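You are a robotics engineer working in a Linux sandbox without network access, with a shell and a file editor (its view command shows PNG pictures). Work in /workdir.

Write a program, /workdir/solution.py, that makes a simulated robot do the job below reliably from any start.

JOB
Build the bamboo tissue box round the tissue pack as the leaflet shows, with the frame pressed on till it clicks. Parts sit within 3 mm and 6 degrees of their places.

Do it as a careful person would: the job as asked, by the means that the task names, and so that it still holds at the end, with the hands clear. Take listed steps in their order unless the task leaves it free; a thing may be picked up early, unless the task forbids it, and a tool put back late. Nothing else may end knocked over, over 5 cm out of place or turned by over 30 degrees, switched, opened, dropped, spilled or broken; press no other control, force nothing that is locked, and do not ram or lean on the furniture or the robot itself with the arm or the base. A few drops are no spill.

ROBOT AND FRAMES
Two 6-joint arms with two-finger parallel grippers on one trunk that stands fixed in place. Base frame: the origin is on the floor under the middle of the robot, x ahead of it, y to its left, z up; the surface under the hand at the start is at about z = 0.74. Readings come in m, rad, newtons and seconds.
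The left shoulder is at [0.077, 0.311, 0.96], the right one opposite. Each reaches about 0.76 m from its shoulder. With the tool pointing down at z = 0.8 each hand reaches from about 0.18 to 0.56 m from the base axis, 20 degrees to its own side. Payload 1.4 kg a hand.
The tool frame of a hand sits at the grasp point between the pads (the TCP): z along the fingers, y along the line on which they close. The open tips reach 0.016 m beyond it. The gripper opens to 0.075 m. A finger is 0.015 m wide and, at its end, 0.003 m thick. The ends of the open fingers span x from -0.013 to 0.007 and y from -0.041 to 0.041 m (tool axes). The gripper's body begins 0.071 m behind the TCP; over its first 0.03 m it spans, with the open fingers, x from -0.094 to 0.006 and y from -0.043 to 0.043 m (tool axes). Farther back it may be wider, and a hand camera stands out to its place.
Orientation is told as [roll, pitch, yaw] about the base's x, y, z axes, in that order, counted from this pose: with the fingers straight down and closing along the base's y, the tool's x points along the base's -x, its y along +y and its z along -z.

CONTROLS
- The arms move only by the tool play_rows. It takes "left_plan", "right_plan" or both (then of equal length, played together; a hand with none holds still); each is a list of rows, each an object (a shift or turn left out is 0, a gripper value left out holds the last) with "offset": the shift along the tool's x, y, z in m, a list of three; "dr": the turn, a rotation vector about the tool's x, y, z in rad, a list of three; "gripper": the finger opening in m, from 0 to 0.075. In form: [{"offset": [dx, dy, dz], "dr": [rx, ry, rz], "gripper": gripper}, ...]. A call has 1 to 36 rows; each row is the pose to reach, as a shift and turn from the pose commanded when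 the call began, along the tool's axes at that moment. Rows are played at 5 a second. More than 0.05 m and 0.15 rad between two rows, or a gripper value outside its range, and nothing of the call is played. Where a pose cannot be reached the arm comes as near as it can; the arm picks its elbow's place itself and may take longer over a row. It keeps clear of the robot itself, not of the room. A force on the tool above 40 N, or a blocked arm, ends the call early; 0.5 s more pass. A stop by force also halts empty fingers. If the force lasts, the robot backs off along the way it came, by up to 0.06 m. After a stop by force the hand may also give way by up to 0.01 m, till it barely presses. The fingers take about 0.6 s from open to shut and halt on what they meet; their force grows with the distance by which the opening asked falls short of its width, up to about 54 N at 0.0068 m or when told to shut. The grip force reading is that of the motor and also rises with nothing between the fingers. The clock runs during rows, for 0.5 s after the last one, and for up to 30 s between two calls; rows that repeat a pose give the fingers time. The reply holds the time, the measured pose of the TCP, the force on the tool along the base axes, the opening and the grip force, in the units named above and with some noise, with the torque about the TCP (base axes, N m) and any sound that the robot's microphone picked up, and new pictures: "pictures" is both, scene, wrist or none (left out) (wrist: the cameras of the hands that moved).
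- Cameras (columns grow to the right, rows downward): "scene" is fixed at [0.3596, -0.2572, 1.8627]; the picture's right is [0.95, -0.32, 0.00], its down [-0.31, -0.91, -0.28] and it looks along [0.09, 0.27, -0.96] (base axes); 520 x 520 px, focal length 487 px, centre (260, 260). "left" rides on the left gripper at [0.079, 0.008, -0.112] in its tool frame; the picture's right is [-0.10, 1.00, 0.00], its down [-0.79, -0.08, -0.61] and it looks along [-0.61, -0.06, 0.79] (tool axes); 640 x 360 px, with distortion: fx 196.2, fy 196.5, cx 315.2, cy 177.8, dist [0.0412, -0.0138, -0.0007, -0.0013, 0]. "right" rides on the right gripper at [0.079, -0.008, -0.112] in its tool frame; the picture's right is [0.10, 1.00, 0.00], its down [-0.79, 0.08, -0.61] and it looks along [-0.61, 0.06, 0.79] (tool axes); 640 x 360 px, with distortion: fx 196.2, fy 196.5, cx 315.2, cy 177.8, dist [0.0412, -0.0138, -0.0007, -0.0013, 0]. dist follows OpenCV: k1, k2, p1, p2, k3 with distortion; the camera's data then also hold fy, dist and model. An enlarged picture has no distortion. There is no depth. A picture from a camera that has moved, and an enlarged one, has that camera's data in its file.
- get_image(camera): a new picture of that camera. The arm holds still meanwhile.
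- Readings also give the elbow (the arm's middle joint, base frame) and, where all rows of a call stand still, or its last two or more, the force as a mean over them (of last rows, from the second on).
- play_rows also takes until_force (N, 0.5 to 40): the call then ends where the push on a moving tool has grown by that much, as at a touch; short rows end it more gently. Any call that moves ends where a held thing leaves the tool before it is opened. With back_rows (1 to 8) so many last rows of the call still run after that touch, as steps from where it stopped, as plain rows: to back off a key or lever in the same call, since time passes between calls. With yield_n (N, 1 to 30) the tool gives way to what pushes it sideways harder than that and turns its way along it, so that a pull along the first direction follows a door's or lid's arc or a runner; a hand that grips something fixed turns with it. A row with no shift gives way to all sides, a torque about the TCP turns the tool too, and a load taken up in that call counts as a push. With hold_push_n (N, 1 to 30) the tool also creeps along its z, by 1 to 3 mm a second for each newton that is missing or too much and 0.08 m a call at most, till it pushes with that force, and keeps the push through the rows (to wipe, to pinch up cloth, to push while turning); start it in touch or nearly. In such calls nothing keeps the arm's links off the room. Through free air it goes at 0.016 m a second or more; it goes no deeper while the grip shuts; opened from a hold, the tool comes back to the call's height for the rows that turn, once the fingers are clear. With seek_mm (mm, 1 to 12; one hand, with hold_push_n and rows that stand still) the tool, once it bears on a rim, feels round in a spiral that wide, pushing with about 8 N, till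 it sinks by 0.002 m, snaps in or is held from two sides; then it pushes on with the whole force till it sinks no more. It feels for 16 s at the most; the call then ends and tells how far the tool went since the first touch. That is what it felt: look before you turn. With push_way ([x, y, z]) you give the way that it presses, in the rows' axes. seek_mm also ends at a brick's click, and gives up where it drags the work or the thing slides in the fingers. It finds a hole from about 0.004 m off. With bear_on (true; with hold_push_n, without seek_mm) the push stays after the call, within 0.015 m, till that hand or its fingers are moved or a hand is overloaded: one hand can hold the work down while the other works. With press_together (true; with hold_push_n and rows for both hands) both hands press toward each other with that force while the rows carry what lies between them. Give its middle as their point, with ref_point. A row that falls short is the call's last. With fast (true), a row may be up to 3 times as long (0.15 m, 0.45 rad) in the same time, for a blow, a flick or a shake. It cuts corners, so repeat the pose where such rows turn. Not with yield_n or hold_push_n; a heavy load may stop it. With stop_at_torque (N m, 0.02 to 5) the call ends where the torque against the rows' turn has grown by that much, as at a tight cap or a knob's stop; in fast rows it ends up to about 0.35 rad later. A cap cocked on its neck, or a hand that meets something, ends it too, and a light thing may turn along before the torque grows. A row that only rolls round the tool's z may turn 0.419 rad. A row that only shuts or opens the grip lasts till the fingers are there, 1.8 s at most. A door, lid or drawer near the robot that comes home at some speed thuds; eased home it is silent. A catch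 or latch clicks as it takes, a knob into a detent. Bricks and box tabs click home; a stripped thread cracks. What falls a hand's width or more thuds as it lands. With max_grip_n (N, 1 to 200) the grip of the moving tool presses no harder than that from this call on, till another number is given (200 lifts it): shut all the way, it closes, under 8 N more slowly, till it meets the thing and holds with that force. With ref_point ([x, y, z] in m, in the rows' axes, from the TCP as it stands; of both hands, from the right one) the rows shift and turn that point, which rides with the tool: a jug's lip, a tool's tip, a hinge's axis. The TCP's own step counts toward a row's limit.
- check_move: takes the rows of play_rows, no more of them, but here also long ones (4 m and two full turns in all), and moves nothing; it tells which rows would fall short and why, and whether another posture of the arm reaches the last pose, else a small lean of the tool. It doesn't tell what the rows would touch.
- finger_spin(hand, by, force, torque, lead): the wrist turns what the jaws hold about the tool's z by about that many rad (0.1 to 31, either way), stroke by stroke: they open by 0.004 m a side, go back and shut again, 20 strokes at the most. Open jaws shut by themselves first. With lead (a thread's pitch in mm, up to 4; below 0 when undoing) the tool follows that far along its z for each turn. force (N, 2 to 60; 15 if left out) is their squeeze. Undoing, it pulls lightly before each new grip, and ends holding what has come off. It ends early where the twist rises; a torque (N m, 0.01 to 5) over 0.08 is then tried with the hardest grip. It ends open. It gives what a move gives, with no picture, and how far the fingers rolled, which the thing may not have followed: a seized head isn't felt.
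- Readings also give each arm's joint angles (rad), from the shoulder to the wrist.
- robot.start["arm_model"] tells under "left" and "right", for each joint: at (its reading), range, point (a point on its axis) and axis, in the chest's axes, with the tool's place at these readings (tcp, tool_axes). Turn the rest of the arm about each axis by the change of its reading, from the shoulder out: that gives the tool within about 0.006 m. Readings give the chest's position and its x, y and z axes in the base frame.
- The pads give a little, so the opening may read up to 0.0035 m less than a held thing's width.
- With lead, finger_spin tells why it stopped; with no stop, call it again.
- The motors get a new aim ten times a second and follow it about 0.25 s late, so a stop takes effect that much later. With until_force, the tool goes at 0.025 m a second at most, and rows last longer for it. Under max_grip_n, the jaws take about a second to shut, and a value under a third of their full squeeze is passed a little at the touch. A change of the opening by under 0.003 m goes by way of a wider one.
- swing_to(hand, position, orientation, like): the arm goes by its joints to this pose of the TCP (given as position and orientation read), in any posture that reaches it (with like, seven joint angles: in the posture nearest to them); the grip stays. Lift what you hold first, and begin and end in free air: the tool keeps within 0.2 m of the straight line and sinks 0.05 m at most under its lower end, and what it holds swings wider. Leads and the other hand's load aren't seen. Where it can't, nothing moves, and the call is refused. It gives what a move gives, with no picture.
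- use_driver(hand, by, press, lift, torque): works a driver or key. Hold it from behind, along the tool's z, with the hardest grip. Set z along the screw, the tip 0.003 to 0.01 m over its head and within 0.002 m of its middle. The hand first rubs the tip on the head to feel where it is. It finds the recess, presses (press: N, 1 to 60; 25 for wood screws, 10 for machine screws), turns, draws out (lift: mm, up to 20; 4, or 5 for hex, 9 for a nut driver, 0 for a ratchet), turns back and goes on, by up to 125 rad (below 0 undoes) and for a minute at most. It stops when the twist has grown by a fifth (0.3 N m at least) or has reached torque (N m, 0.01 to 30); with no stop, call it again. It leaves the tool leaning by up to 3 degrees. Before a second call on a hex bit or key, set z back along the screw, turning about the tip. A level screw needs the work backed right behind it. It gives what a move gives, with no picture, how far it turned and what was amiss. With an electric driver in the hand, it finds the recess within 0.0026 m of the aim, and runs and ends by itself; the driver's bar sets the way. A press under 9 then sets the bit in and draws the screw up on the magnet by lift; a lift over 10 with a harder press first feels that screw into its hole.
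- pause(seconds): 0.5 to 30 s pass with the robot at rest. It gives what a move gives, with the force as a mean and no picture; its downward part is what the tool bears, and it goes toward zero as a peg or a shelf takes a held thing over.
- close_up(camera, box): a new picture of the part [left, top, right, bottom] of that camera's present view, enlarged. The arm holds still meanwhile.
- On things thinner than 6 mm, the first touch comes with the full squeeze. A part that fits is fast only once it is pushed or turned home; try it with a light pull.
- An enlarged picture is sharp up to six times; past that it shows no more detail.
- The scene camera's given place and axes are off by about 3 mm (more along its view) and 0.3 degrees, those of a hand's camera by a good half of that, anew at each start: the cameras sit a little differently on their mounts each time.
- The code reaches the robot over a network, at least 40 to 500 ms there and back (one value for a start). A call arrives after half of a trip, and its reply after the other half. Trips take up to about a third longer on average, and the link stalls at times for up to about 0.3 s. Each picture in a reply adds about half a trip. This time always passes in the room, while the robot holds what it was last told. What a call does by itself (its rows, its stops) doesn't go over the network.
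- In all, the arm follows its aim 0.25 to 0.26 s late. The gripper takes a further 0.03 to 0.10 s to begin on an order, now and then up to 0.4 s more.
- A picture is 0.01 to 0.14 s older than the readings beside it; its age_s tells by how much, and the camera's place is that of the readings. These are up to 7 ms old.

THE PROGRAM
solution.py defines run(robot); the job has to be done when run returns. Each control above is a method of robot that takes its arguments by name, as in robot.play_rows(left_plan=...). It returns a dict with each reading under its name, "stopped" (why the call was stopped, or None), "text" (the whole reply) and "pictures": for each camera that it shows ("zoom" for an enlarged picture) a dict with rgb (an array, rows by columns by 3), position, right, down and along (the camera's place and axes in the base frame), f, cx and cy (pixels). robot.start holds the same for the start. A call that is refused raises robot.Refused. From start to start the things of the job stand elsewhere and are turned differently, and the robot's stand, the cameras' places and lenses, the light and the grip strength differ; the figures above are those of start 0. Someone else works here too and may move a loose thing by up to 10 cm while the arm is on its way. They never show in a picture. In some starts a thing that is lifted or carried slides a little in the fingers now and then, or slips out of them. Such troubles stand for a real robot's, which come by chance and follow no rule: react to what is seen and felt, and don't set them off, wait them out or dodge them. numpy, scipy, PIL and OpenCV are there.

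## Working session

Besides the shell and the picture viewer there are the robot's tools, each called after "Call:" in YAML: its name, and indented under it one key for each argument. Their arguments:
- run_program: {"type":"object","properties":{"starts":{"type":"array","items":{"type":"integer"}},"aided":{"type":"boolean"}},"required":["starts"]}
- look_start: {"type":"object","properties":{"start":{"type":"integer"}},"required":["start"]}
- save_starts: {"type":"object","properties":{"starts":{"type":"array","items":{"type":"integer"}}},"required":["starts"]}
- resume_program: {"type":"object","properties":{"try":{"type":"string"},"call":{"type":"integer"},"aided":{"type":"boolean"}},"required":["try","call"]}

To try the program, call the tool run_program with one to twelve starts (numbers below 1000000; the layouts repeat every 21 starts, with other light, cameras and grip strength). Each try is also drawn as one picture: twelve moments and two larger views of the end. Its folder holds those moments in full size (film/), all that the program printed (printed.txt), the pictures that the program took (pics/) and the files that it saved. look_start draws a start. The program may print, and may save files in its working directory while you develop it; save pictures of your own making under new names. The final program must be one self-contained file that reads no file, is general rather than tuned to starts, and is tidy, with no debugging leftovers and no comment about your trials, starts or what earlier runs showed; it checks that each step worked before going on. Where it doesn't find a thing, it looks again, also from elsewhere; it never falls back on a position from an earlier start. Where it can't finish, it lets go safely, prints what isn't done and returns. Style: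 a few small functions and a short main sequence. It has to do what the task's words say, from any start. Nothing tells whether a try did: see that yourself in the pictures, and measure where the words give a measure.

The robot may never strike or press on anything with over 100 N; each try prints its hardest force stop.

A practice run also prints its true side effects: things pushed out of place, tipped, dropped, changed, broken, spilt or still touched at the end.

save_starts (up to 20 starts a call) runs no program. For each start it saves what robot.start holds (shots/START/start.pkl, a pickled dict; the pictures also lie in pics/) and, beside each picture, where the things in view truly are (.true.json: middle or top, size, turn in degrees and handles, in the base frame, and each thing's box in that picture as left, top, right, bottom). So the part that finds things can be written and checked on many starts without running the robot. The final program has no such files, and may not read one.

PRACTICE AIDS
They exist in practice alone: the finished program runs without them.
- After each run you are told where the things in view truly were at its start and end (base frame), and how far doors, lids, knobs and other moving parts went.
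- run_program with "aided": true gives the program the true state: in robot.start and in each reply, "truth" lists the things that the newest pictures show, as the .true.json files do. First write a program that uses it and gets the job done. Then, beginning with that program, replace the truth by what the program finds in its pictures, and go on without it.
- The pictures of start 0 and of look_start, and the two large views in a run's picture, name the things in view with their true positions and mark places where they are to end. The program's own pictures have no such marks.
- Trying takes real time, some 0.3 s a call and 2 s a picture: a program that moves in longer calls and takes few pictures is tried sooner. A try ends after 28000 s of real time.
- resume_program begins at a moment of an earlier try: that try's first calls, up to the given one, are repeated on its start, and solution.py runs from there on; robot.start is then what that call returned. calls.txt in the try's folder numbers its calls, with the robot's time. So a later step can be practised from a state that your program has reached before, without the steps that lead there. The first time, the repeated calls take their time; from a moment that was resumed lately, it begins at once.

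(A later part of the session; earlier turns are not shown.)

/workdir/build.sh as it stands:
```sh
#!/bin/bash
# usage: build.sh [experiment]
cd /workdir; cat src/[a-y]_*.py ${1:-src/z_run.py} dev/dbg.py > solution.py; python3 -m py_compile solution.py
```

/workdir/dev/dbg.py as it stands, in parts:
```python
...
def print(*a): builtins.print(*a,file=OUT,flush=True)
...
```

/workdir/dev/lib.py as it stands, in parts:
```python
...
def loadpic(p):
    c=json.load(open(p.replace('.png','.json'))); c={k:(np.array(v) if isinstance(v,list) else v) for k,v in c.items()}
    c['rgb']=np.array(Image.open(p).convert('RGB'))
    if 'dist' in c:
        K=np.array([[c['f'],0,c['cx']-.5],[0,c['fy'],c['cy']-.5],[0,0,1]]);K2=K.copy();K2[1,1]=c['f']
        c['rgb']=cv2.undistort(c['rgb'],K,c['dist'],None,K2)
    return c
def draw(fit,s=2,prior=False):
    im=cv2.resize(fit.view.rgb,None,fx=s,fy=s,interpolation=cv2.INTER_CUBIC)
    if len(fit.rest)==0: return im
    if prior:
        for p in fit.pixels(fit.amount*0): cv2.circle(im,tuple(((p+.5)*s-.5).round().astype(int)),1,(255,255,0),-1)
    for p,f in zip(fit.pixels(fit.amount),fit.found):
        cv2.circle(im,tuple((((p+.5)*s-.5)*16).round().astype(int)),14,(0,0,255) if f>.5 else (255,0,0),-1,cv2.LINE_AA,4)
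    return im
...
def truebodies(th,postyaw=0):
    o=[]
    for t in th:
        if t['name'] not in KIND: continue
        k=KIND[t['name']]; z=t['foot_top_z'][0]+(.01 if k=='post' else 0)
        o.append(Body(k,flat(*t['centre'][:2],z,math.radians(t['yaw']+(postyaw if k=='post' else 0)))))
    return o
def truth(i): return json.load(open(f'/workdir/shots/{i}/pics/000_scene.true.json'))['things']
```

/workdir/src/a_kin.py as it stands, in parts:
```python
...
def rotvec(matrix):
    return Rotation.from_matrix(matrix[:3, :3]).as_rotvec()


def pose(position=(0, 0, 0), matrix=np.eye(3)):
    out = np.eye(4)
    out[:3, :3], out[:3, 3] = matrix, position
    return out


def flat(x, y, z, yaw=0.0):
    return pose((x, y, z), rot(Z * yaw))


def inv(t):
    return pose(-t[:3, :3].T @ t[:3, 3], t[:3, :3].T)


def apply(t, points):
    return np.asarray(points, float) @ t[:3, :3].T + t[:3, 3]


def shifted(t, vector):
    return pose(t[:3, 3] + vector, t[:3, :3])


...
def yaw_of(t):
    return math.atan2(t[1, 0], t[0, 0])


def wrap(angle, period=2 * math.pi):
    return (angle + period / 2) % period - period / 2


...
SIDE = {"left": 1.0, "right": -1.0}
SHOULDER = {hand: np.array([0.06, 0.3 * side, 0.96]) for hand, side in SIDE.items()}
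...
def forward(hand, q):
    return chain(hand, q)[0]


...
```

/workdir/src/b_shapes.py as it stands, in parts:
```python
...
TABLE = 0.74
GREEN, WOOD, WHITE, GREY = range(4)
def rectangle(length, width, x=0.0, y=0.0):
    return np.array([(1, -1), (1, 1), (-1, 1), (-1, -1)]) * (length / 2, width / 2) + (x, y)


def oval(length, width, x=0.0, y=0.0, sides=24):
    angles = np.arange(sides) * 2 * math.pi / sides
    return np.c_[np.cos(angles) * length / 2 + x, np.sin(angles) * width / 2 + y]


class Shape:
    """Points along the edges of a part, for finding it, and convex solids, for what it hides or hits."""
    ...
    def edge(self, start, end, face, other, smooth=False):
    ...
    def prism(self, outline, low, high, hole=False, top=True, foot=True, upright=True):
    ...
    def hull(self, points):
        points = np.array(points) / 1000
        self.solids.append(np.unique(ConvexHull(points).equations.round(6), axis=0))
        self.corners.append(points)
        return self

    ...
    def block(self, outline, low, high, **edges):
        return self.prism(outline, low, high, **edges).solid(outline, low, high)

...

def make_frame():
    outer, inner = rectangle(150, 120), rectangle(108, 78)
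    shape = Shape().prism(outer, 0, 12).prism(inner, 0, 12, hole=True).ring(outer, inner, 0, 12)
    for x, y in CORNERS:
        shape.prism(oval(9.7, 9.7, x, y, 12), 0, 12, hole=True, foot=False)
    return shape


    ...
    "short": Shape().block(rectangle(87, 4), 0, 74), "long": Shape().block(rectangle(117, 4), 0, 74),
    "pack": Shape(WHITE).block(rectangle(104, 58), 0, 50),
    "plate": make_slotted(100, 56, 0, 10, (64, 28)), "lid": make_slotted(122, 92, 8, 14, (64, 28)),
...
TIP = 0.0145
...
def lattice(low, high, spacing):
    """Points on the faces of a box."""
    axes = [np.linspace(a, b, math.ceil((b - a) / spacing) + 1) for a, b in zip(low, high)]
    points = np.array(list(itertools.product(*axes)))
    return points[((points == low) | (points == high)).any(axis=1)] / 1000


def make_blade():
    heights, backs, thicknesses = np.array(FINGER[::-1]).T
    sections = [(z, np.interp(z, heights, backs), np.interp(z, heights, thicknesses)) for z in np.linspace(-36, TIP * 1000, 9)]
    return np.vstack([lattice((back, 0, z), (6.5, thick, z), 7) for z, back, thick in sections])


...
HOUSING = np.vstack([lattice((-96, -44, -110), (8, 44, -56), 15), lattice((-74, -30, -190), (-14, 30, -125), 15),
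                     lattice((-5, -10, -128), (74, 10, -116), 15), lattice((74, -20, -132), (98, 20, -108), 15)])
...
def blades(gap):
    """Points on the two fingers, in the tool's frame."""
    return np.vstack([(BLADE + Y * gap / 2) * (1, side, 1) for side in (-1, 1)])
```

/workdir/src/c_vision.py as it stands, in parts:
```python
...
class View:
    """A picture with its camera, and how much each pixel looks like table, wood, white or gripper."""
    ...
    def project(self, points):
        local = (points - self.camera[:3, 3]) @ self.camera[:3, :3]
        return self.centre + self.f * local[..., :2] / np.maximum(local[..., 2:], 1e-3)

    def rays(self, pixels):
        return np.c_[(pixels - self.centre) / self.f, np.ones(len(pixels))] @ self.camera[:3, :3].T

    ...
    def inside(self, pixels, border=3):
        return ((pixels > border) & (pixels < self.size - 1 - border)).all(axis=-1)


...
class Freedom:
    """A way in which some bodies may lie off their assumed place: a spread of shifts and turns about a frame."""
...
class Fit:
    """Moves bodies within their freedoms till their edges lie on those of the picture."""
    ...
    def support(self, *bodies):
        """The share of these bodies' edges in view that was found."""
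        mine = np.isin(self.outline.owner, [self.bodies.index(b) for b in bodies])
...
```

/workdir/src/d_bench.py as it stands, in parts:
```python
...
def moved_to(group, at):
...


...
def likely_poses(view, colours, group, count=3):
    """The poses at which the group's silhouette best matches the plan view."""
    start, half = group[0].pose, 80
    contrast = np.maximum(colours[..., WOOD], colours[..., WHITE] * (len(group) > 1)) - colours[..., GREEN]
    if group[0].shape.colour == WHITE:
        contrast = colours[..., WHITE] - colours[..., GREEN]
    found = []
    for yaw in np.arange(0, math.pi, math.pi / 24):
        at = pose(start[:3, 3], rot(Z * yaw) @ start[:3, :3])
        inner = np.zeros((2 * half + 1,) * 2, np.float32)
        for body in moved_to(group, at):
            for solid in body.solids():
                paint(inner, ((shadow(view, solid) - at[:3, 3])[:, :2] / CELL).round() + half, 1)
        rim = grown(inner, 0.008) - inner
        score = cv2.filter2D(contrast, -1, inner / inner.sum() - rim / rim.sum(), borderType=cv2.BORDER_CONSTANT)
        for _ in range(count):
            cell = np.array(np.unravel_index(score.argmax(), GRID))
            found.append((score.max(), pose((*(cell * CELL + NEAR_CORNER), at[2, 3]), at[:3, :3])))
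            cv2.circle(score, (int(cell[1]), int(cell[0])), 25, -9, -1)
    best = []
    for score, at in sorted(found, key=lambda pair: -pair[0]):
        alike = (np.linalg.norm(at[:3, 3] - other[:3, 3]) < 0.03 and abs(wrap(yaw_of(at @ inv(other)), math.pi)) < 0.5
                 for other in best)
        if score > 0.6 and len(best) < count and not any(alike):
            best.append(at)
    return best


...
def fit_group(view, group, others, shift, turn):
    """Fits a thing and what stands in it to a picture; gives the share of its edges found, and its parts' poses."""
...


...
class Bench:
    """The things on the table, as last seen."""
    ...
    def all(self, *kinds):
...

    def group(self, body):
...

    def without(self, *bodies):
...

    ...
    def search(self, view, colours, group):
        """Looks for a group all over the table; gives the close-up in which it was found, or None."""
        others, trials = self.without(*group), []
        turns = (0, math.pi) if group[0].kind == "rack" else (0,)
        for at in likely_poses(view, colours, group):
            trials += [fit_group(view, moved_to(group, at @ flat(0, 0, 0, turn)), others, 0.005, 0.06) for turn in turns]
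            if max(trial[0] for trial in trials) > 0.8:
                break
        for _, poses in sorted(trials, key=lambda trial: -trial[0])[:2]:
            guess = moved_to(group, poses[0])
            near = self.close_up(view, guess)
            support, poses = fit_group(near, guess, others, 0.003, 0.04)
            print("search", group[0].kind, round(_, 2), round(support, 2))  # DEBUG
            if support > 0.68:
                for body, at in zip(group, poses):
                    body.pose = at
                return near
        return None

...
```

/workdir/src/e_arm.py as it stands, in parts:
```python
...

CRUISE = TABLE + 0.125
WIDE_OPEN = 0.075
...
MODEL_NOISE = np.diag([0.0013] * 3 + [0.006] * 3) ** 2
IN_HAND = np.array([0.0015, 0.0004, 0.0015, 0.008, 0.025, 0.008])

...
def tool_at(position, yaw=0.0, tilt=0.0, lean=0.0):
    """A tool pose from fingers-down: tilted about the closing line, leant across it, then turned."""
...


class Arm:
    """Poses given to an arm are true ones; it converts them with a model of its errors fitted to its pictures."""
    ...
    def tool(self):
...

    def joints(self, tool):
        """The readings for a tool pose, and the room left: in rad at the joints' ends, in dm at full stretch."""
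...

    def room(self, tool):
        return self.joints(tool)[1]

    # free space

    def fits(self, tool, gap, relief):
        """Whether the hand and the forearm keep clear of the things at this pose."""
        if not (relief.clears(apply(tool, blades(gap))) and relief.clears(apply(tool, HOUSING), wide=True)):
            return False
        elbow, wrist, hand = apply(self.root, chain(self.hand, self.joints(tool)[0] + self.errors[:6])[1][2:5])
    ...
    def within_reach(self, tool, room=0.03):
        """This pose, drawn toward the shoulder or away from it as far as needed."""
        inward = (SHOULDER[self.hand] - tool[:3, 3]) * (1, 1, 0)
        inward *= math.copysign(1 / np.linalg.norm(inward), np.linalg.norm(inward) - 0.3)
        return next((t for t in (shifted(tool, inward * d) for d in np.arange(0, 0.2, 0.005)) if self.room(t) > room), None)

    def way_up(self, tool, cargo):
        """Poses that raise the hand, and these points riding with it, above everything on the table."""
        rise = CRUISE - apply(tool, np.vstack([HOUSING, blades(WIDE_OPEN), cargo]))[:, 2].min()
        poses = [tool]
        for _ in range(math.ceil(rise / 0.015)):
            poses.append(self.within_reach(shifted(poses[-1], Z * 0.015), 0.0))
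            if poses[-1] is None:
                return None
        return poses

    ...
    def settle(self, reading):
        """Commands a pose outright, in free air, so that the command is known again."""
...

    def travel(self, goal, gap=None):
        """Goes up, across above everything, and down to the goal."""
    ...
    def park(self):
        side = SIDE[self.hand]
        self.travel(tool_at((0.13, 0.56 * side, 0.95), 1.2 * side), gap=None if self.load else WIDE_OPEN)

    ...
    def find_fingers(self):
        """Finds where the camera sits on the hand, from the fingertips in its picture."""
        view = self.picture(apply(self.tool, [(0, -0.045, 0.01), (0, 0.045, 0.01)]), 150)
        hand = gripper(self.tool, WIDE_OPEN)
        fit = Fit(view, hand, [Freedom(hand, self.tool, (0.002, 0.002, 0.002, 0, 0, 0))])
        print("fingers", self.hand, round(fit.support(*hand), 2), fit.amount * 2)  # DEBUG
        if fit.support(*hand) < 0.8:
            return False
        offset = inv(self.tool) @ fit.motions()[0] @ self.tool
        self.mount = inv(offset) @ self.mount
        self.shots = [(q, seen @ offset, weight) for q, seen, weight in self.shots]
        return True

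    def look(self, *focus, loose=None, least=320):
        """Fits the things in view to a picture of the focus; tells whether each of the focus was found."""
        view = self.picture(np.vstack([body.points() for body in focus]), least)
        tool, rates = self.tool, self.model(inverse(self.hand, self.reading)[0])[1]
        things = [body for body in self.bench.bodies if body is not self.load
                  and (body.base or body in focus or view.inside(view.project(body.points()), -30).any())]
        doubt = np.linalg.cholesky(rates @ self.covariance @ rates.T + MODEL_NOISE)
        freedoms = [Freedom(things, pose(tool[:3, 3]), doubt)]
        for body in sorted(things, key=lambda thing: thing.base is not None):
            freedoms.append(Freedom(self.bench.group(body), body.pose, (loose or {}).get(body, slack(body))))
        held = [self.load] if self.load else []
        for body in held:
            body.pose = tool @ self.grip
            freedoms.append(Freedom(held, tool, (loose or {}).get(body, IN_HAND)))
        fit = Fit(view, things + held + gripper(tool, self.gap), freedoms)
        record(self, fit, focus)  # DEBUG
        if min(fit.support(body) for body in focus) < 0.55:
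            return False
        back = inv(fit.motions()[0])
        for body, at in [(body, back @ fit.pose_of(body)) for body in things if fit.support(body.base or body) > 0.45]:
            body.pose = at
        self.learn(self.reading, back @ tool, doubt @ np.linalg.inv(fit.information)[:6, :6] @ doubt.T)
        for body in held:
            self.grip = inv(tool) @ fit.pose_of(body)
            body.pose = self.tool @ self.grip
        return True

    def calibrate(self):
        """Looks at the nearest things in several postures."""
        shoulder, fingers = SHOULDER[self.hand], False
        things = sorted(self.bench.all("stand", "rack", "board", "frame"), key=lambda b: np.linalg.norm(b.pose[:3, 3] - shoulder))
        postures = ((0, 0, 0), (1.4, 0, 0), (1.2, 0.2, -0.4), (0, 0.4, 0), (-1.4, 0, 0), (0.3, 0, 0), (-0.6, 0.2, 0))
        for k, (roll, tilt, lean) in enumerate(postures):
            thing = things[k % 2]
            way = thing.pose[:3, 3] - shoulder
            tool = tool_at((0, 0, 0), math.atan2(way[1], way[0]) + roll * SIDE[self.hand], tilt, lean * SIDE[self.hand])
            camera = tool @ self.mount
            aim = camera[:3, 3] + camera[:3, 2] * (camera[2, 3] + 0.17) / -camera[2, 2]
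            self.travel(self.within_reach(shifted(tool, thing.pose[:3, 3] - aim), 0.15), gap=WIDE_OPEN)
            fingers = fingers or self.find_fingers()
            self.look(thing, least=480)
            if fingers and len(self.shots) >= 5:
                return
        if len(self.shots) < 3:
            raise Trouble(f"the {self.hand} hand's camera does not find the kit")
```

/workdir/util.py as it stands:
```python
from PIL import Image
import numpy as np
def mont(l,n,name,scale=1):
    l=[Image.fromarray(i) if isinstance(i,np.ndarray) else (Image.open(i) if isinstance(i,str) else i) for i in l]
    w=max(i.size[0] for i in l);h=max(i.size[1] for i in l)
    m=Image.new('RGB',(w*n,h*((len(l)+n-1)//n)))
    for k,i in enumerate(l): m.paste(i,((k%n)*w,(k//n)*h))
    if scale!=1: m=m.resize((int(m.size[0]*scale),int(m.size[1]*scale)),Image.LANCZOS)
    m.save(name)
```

View /workdir/pics/m1.png

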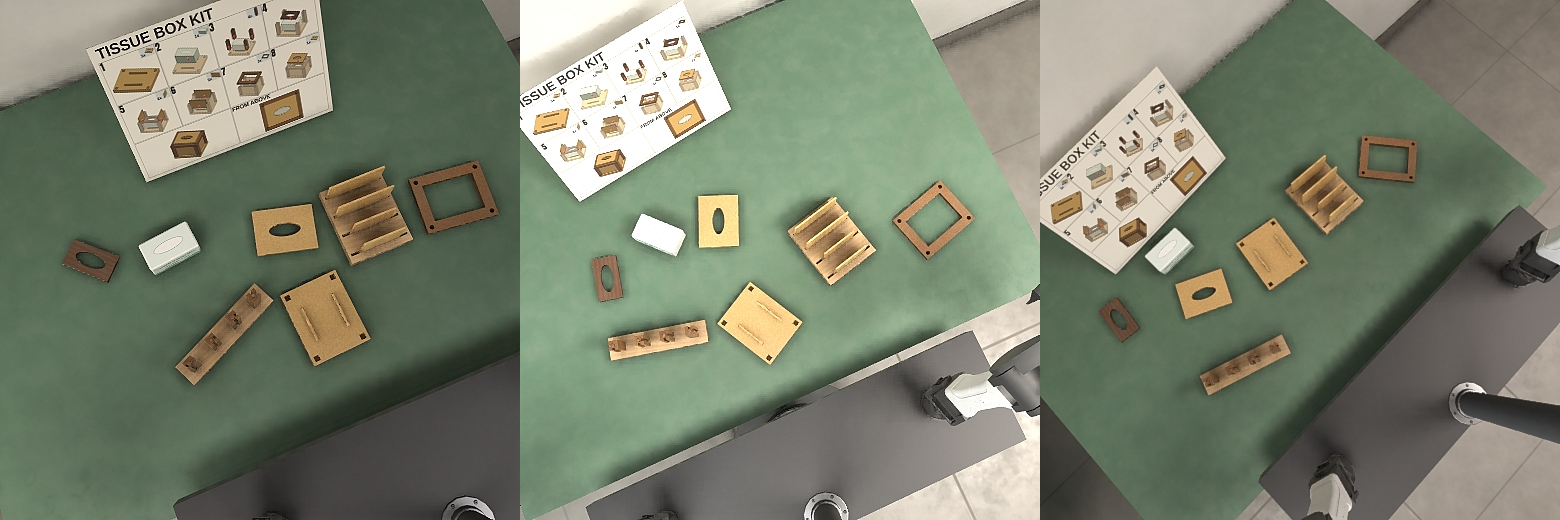

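View /workdir/pics/m2.png

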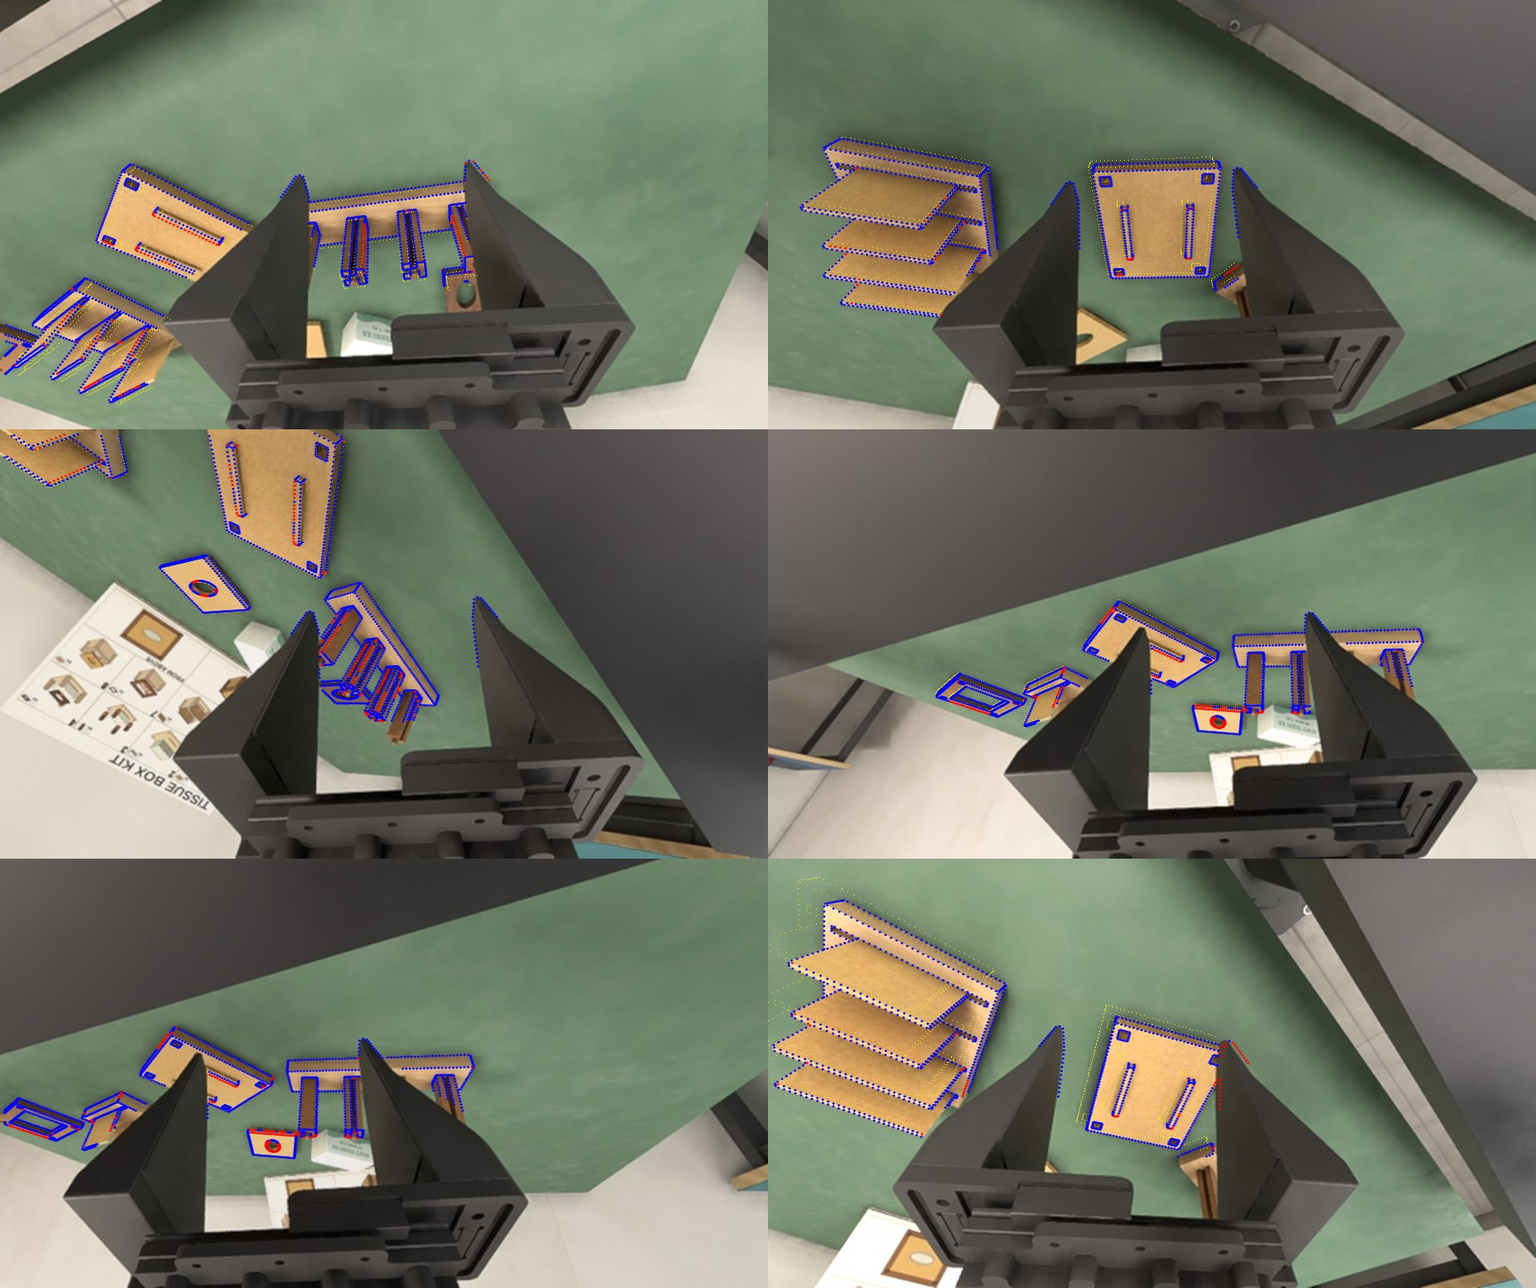

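```bash
cd /workdir; export OMP_NUM_THREADS=1 OPENBLAS_NUM_THREADS=1; grep "out of reach" runs/006_start6/out.txt | cut -c1-900; python3 -c "
from util import *
import glob
mont(['runs/006_start10/pics/%s'%n for n in sorted(__import__('os').listdir('runs/006_start10/pics')) if n.endswith('zoom.png')][:7]+['runs/006_start9/pics/%s'%n for n in sorted(__import__('os').listdir('runs/006_start9/pics')) if n.endswith('zoom.png')][3:8]+['runs/006_start6/pics/%s'%n for n in sorted(__import__('os').listdir('runs/006_start6/pics')) if n.endswith('zoom.png')][6:7],5,'pics/m1.png',.65)"; cp runs/006_start6/film.png pics/m2.png
```

```text
    #21 t56.2 play_ l n28  [0.1765, 0.1769, 0.91] F [1.1, -0.8, 0.9] gap 0.075 0.1 ["left hand out of reach, approached as far as the arm can: row 19 (row 19: the arm would meet the robot's body; short by 0.004 m and 0.052 rad)"]
    #23 t58.3 play_ l n29  [0.177, 0.1782, 0.9105] F [0.1, 0.0, -0.3] gap 0.075 0.0 ["left hand out of reach, approached as far as the arm can: row 2 (row 2: the arm would meet the robot's body; short by 0.01 m and 0.035 rad)"]
    #25 t60.7 play_ l n25  [0.1163, 0.1628, 0.9047] F [0.1, -0.8, -0.3] gap 0.075 0.1 ["left hand out of reach, approached as far as the arm can: row 4 (row 4: the arm would meet the robot's body; short by 0.013 m and 0.07 rad)"]
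```

View /workdir/pics/m1.png

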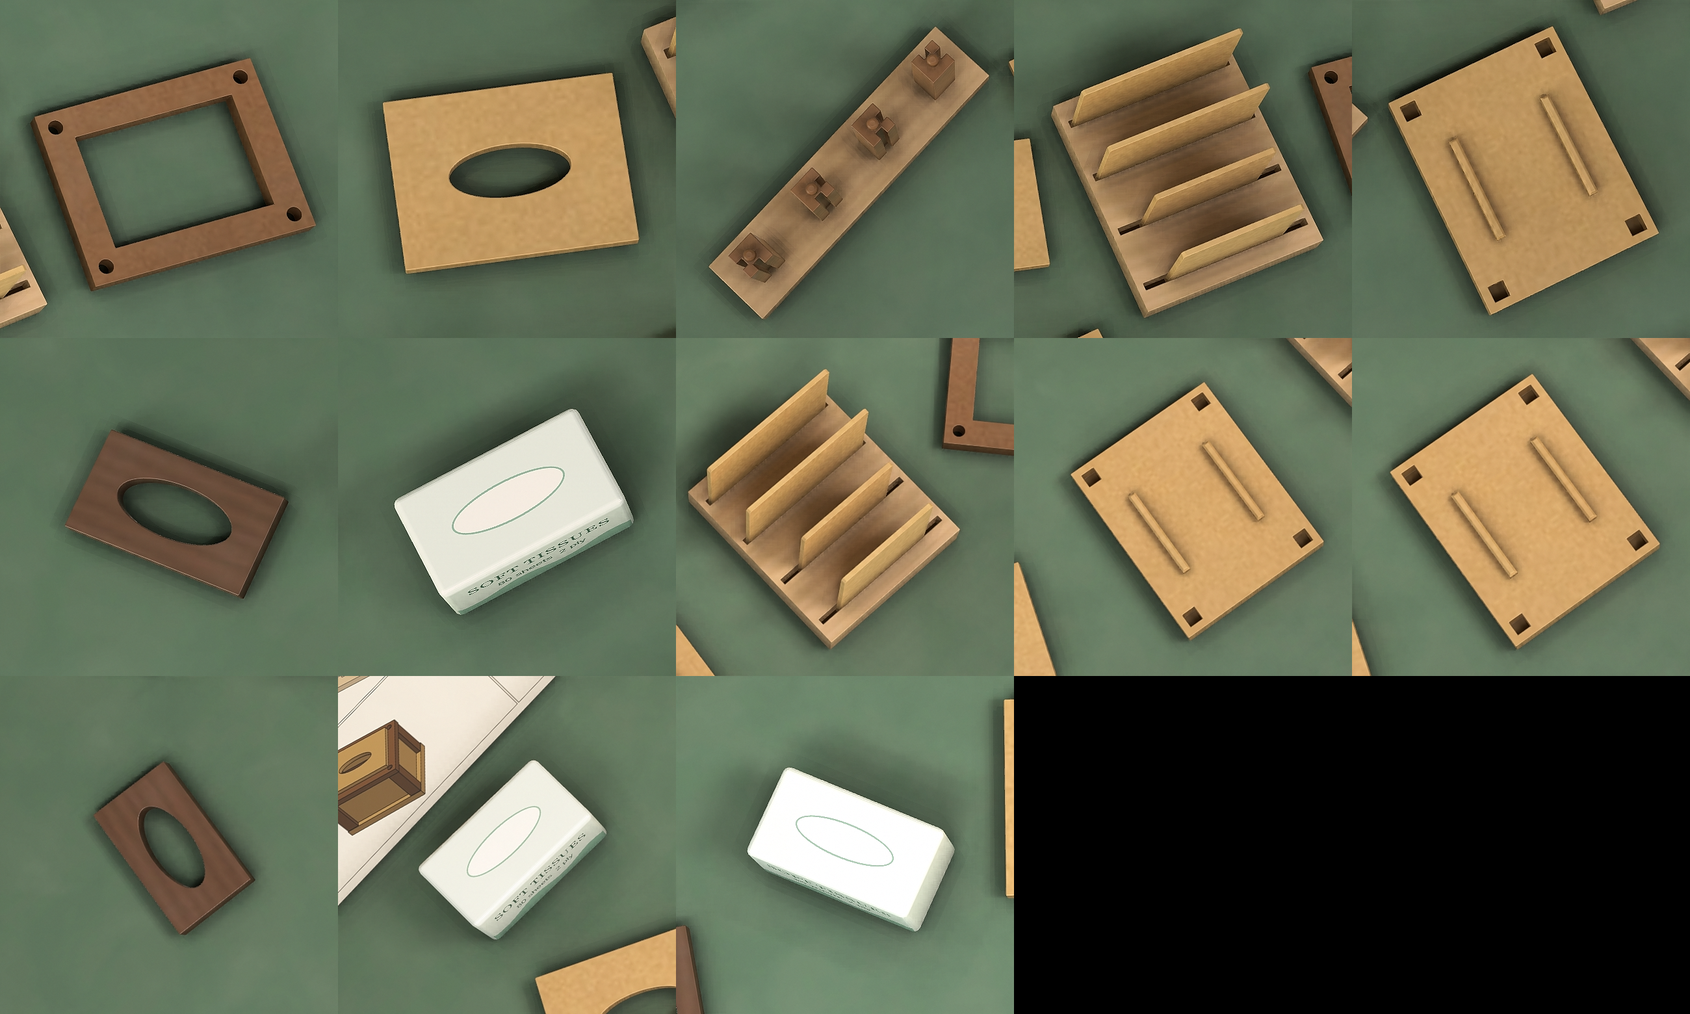

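View /workdir/pics/m2.png

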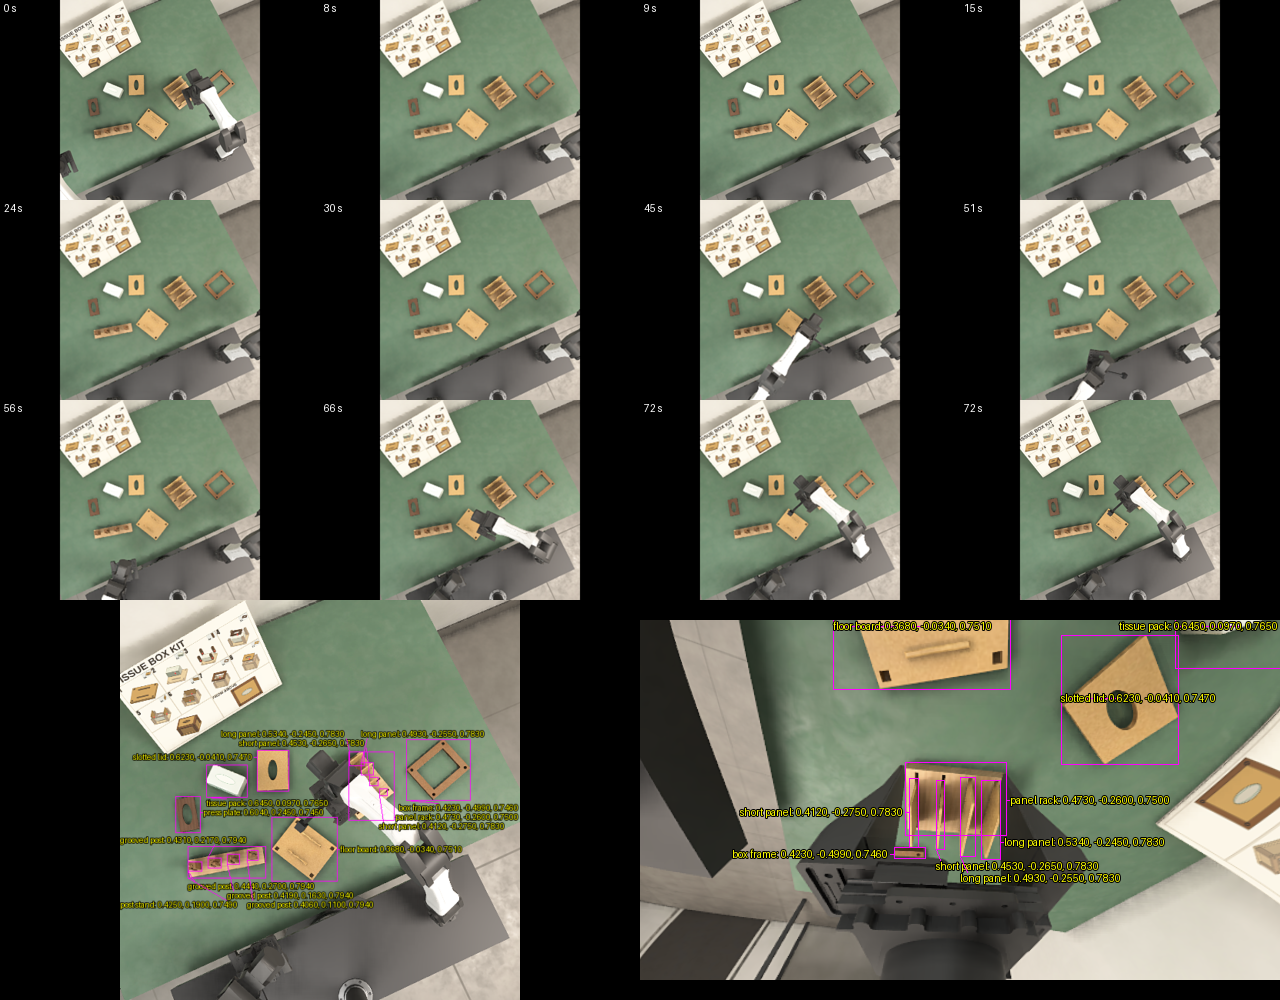

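```bash
cd /workdir; export OMP_NUM_THREADS=1 OPENBLAS_NUM_THREADS=1; cat > /tmp/t.py <<'E'
exec(open('dev/lib.py').read())
V={s:View(loadpic(sorted(glob.glob(f'runs/006_start{s}/pics/*scene.png'))[-1])) for s in(10,6,9)}
def tri(*o):
    A=np.zeros((3,3));b=np.zeros(3)
    for s,u in o:
        d=V[s].rays(np.array([u],float))[0]; d/=np.linalg.norm(d); P=np.eye(3)-np.outer(d,d); A+=P; b+=P@V[s].camera[:3,3]
    return np.linalg.solve(A,b)
for s in V: print(V[s].camera[:3,3])
print(tri((6,(484,328)),(9,(480,205)))); print(tri((10,(173,498)),(9,(217,478))))
print('pole',tri((6,(305,507)),(9,(428,403))))
for s,us in((10,[(147,181),(333,111)]),(6,[(59,201),(211,109)]),(9,[(77,273),(185,160),(503,192)])):
    d=V[s].rays(np.array(us,float)); e=V[s].camera[:3,3]; print(s,e+d*(.74-e[2])/d[:,2:])
for s,us in((10,[(90,47)]),(6,[(165,2)]),(9,[(117,67)])):
    pass
print('leaflet top',tri((6,(165,2)),(9,(117,67))))
E
python3 /tmp/t.py
cat > dev/e5.py <<'E'

def run(robot):
    bench=Bench(robot); arms=[Arm(robot,bench,h) for h in SIDE]
    for a in arms: a.park()
    a=arms[0]
    for name,T0,d in [('down r0 y.1',tool_at((.40,.1,.77),0),-X),('down r90',tool_at((.40,.1,.77),-1.57),-X),('z.82',tool_at((.40,.1,.82),0),-X),('z.86',tool_at((.40,.1,.86),0),-X),('z.88',tool_at((.40,.1,.88),0),-X),('z.91',tool_at((.40,.1,.91),0),-X),('z.93',tool_at((.40,.1,.93),0),-X),('z.95',tool_at((.40,.1,.95),0),-X),
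                 ('tilt.7',tool_at((.45,.1,.77),0,.7),-X),('tilt.7 z.85',tool_at((.45,.1,.85),0,.7),-X),('tilt.7 z.9',tool_at((.45,.1,.9),0,.7),-X),('tilt.7 y0',tool_at((.45,0,.9),-.8,.7),-X),('y0 z.95',tool_at((.35,0,.95),-.8,0),-X),('y.3',tool_at((.45,.3,.77),0,0),-X),('y.3 z.93',tool_at((.45,.3,.93),0,0),-X),('y.3 tilt',tool_at((.55,.3,.90),0,.7),-X)]:
        a.settle(T0 if T0[2,3]>.92 else pose((T0[0,3],T0[1,3],.94),T0[:3,:3]))
        L=[shifted(T0,d*k*.008) for k in range(34)]
        rows=[{"offset":(inv(a.command)@T)[:3,3].tolist(),"dr":rotvec(inv(a.command)@T).tolist()} for T in L]
        r=robot.check_move(left_plan=rows); print(name,T0[:3,3],r['text'][:700])
E
./build.sh dev/e5.py
```

```text
[0.267 0.228 1.881]
[ 0.23  -0.029  2.247]
[0.267 0.197 1.904]
[ 0.121 -0.59   0.6  ]
[0.191 0.37  1.132]
pole [-0.045 -0.005  0.861]
10 [[ 0.753  0.281  0.74 ]
 [ 0.752 -0.138  0.74 ]]
6 [[ 0.8    0.233  0.74 ]
 [ 0.865 -0.184  0.74 ]]
9 [[ 0.757  0.374  0.74 ]
 [ 0.79  -0.037  0.74 ]
 [ 0.12  -0.579  0.74 ]]
leaflet top [ 1.532 -0.241  0.189]
```

Call:
run_program:
  starts: [8]

```text
start 8: the program ran to its end; ended at 26 s after 36 calls; force stops 0; side effects: none; picture: runs/007_start8/film.png
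truly, at the start (base frame, m): floor board middle [0.734, 0.1, 0.751], turned 27.0 degrees; grooved post middle [0.496, 0.303, 0.794], turned -97.0 degrees; grooved post middle [0.49, 0.248, 0.794], turned -7.0 degrees; grooved post middle [0.483, 0.193, 0.794], turned -7.0 degrees; grooved post middle [0.476, 0.139, 0.794], turned 83.0 degrees; short panel middle [0.492, -0.158, 0.783], turned -110.0 degrees; short panel middle [0.531, -0.172, 0.783], turned -110.0 degrees; long panel middle [0.571, -0.187, 0.783], turned -110.0 degrees; long panel middle [0.61, -0.201, 0.783], turned -110.0 degrees; tissue pack middle [0.576, 0.363, 0.765], turned -95.0 degrees; press plate middle [0.374, -0.01, 0.745], turned 161.0 degrees; slotted lid middle [0.751, -0.166, 0.747], turned -26.0 degrees; box frame middle [0.449, -0.389, 0.746], turned -109.0 degrees; post stand middle [0.486, 0.221, 0.749], turned -97.0 degrees
truly, at the end (base frame, m): floor board middle [0.734, 0.1, 0.751], turned 27.0 degrees; grooved post middle [0.496, 0.303, 0.794], turned -97.0 degrees; grooved post middle [0.49, 0.248, 0.794], turned -7.0 degrees; grooved post middle [0.483, 0.193, 0.794], turned -7.0 degrees; grooved post middle [0.476, 0.139, 0.794], turned 83.0 degrees; short panel middle [0.492, -0.158, 0.783], turned -110.0 degrees; short panel middle [0.531, -0.172, 0.783], turned -110.0 degrees; long panel middle [0.571, -0.187, 0.783], turned -110.0 degrees; long panel middle [0.61, -0.201, 0.783], turned -110.0 degrees; tissue pack middle [0.576, 0.363, 0.765], turned -95.0 degrees; press plate middle [0.374, -0.01, 0.745], turned 161.0 degrees; slotted lid middle [0.751, -0.166, 0.747], turned -26.0 degrees; box frame middle [0.449, -0.389, 0.746], turned -109.0 degrees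; post stand middle [0.486, 0.221, 0.749], turned -97.0 degrees
```

```bash
cd /workdir; grep -v "^    #" runs/007_start8/out.txt | cut -c1-420; python3 -c "
from util import *
im=Image.open('runs/007_start8/film.png'); print(im.size)
mont(['shots/8/pics/000_scene.png','shots/8/pics/000_left.png','shots/8/pics/000_right.png'],3,'pics/m1.png')"
```

```text
down r0 y.1 [0.4  0.1  0.77] left hand would fall short: row 30, 31, 32, 33, 34 (row 30: the arm would meet the robot's body; short by 0.003 m and 0.0 rad; no clear posture reaches the last pose from here)
down r90 [0.4  0.1  0.77] left hand would fall short: row 24, 25, 26, 27, 28, 29, 30, 31, 32, 33, 34 (row 24: the arm would meet the robot's body; short by 0.011 m and 0.0 rad; no clear posture reaches the last pose from here)
z.82 [0.4  0.1  0.82] left hand would fall short: row 31, 32, 33, 34 (row 31: the arm would meet the robot's body; short by 0.011 m and 0.0 rad; no clear posture reaches the last pose from here)
z.86 [0.4  0.1  0.86] left hand would fall short: row 30, 31, 32, 33, 34 (row 30: the arm would meet the robot's body; short by 0.003 m and 0.0 rad; no clear posture reaches the last pose from here)
z.88 [0.4  0.1  0.88] every row is in reach
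z.91 [0.4  0.1  0.91] every row is in reach
z.93 [0.4  0.1  0.93] every row is in reach
z.95 [0.4  0.1  0.95] every row is in reach
tilt.7 [0.45 0.1  0.77] left hand would fall short: row 18, 19, 20, 21, 22, 23, 24, 25, 26, 27, 28, 29, 30, 31, 32, 33, 34 (row 18: the arm would meet the robot's body; short by 0.008 m and 0.0 rad; no clear posture reaches the last pose from here)
tilt.7 z.85 [0.45 0.1  0.85] every row is in reach
tilt.7 z.9 [0.45 0.1  0.9 ] every row is in reach
tilt.7 y0 [0.45 0.   0.9 ] every row is in reach
y0 z.95 [0.35 0.   0.95] every row is in reach
y.3 [0.45 0.3  0.77] left hand would fall short: row 32, 33, 34 (row 32: the arm would meet the robot's body; short by 0.003 m and 0.0 rad; no clear posture reaches the last pose from here; it does with the tool turned by [-0.192, 0.192, 0.0] rad about the base axes)
y.3 z.93 [0.45 0.3  0.93] every row is in reach
y.3 tilt [0.55 0.3  0.9 ] every row is in reach
real 32 cpu 1
(1280, 1000)
```

View /workdir/pics/m1.png

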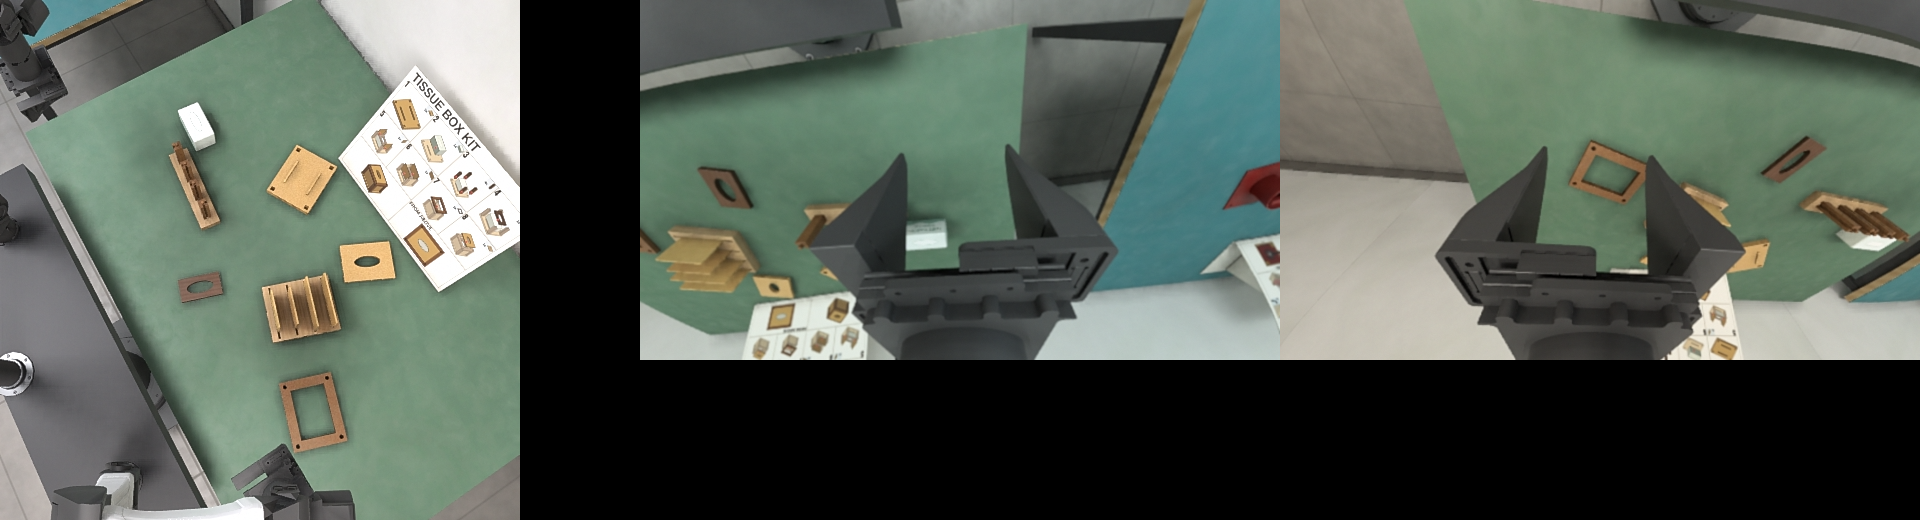

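```bash
cd /workdir; export OMP_NUM_THREADS=1 OPENBLAS_NUM_THREADS=1; python3 - <<'E'
p='/workdir/src/b_shapes.py'; s=open(p).read()
s=s.replace('''def make_frame():''','''def make_pack():
    """Its edges are rounded, so only its silhouette and the oval printed on top are looked for."""
    def rounded(length, width):
        return np.array([corner - np.sign(corner) * cut for k, corner in enumerate(rectangle(length, width))
                         for cut in ((2, 0), (0, 2))[::(-1) ** k]])
    shape, waist, top = Shape(WHITE), rounded(104, 58), rounded(100, 54)
    along = np.roll(waist, -1, axis=0) - waist
    normals = np.c_[along[:, 1], -along[:, 0], np.zeros(8)] / np.linalg.norm(along, axis=1)[:, None]
    for k in range(8):
        (a, b), (c, d), normal = waist[[k - 1, k]], top[[k - 1, k]], normals[k - 1]
        shape.edge((*c, 50), (*d, 50), Z, normal + Z, True).edge((*a, 48), (*b, 48), normal, normal + Z, True)
        shape.edge((*a, 2), (*b, 2), normal, -Z, True).edge((*b, 2), (*b, 48), normal, normals[k], True)
    shape.prism(oval(PRINT_L, PRINT_W), 50, 50, hole=True, foot=False)
    return shape.hull([(*p, z) for outline, z in ((top, 0), (waist, 2), (waist, 48), (top, 50)) for p in outline])


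def make_frame():'''.replace('PRINT_L','62').replace('PRINT_W','22'))
s=s.replace('"pack": Shape(WHITE).block(rectangle(104, 58), 0, 50),','"pack": make_pack(),')
s=s.replace('''    sections = [(z, np.interp(z, heights, backs), np.interp(z, heights, thicknesses)) for z in np.linspace(-36, TIP * 1000, 9)]
    return np.vstack([lattice((back, 0, z), (6.5, thick, z), 7) for z, back, thick in sections])''','''    levels = (TIP * 1000, 8, 2, -4, -10, -16, -23, -30, -36, -42, -47, -56)
    return np.vstack([lattice((np.interp(z, heights, backs), 0, z), (6.5, np.interp(z, heights, thicknesses), z), 8) for z in levels])''')
open(p,'w').write(s)

p='/workdir/src/d_bench.py'; s=open(p).read()
s=s.replace('''        alike = (np.linalg.norm(at[:3, 3] - other[:3, 3]) < 0.03 and abs(wrap(yaw_of(at @ inv(other)), math.pi)) < 0.5
                 for other in best)
        if score > 0.6 and len(best) < count and not any(alike):''','''        if score > 0.6 and len(best) < count and all(np.linalg.norm(at[:3, 3] - other[:3, 3]) > 0.04 for other in best):''')
s=s.replace('''        turns = (0, math.pi) if group[0].kind == "rack" else (0,)
        for at in likely_poses(view, colours, group):
            trials += [fit_group(view, moved_to(group, at @ flat(0, 0, 0, turn)), others, 0.005, 0.06) for turn in turns]
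            if max(trial[0] for trial in trials) > 0.8:
                break''','''        quarters = {"rack": (0, 2, 1, 3), "board": (0, 1)}.get(group[0].kind, (0,))
        for at, quarter in itertools.product(likely_poses(view, colours, group), quarters):
            trials.append(fit_group(view, moved_to(group, at @ flat(0, 0, 0, quarter * math.pi / 2)), others, 0.006, 0.08))
            if trials[-1][0] > 0.8 and (quarter or len(group) == 1 or len(quarters) == 1):
                break''')
open(p,'w').write(s)

p='/workdir/src/e_arm.py'; s=open(p).read()
s=s.replace('CRUISE = TABLE + 0.125','CRUISE = TABLE + 0.128\nPLATFORM = np.array([0.17, 0.48, 0.865])')
s=s.replace('''    def room(self, tool):
        return self.joints(tool)[1]
''','''    def room(self, tool):
        """The room left at a pose; none if the hand would meet the platform or the arm's own foot."""
        q, room = self.joints(tool)
        if room < -0.02 or tool[0, 3] > 0.38:
            return room
        points = apply(forward(self.hand, q), OUTERMOST)
        foot = np.linalg.norm(points[:, :2] - SHOULDER[self.hand][:2], axis=1) < 0.09
        return -1.0 if foot.any() or (np.abs(points) < PLATFORM).all(axis=1).any() else room
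''')
s=s.replace('''        inward *= math.copysign(1 / np.linalg.norm(inward), np.linalg.norm(inward) - 0.3)
        return next((t for t in (shifted(tool, inward * d) for d in np.arange(0, 0.2, 0.005)) if self.room(t) > room), None)''','''        inward *= math.copysign(1 / np.linalg.norm(inward), np.linalg.norm(inward) - 0.38)
        return next((t for t in (shifted(tool, inward * d) for d in np.arange(0, 0.2, 0.005)) if self.room(t) > room), None)''')
s=s.replace('np.vstack([HOUSING, blades(WIDE_OPEN), cargo])','np.vstack([OUTERMOST, cargo])')
s=s.replace('IN_HAND =','''OUTERMOST = np.vstack([HOUSING, blades(WIDE_OPEN)])
OUTERMOST = OUTERMOST[ConvexHull(OUTERMOST).vertices]
IN_HAND =''')
s=s.replace('''        things = [body for body in self.bench.bodies if body is not self.load
                  and (body.base or body in focus or view.inside(view.project(body.points()), -30).any())]''','''        in_view = [body.base or body for body in self.bench.bodies if view.inside(view.project(body.points()), -30).any()]
        things = [body for body in self.bench.without(self.load) if (body.base or body) in in_view + [f.base or f for f in focus]]''')
s=s.replace('if fit.support(*hand) < 0.8','if fit.support(*hand) < 0.6')
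s=s.replace('''            self.travel(self.within_reach(shifted(tool, thing.pose[:3, 3] - aim), 0.15), gap=WIDE_OPEN)
''','''            tool = self.within_reach(shifted(tool, thing.pose[:3, 3] - aim), 0.15)
            if tool is None:
                continue
            self.travel(tool, gap=WIDE_OPEN)
''')
s=s.replace('tool_at((0.13, 0.56 * side, 0.95), 1.2 * side)','tool_at((0.16, 0.58 * side, 0.95), 1.2 * side)')
open(p,'w').write(s)
E
cat > /tmp/t.py <<'E'
exec(open('dev/lib.py').read())
ims=[]
for st in(10,6,9):
    fn=[f for f in sorted(glob.glob(f'runs/006_start{st}/pics/*zoom.png')) if Image.open(f).size[0]==520][-1]
    v=View(loadpic(fn)); B=[b for b in truebodies(truth(st)) if b.kind=='pack']
    f=Fit(v,B,[Freedom(B,B[0].pose,(.005,.005,0,0,0,.03))]); print(f.support(*B),f.amount); ims.append(draw(f,2)[200:840,200:840])
mont(ims,3,'pics/m1.png')
E
python3 /tmp/t.py; ./build.sh dev/e4.py
```

```text
0.6698216167062334 [ 0.711 -1.488  0.373]
0.820560332415206 [-1.345 -0.343 -0.093]
0.7982061466870086 [-0.541 -1.415  0.304]
```

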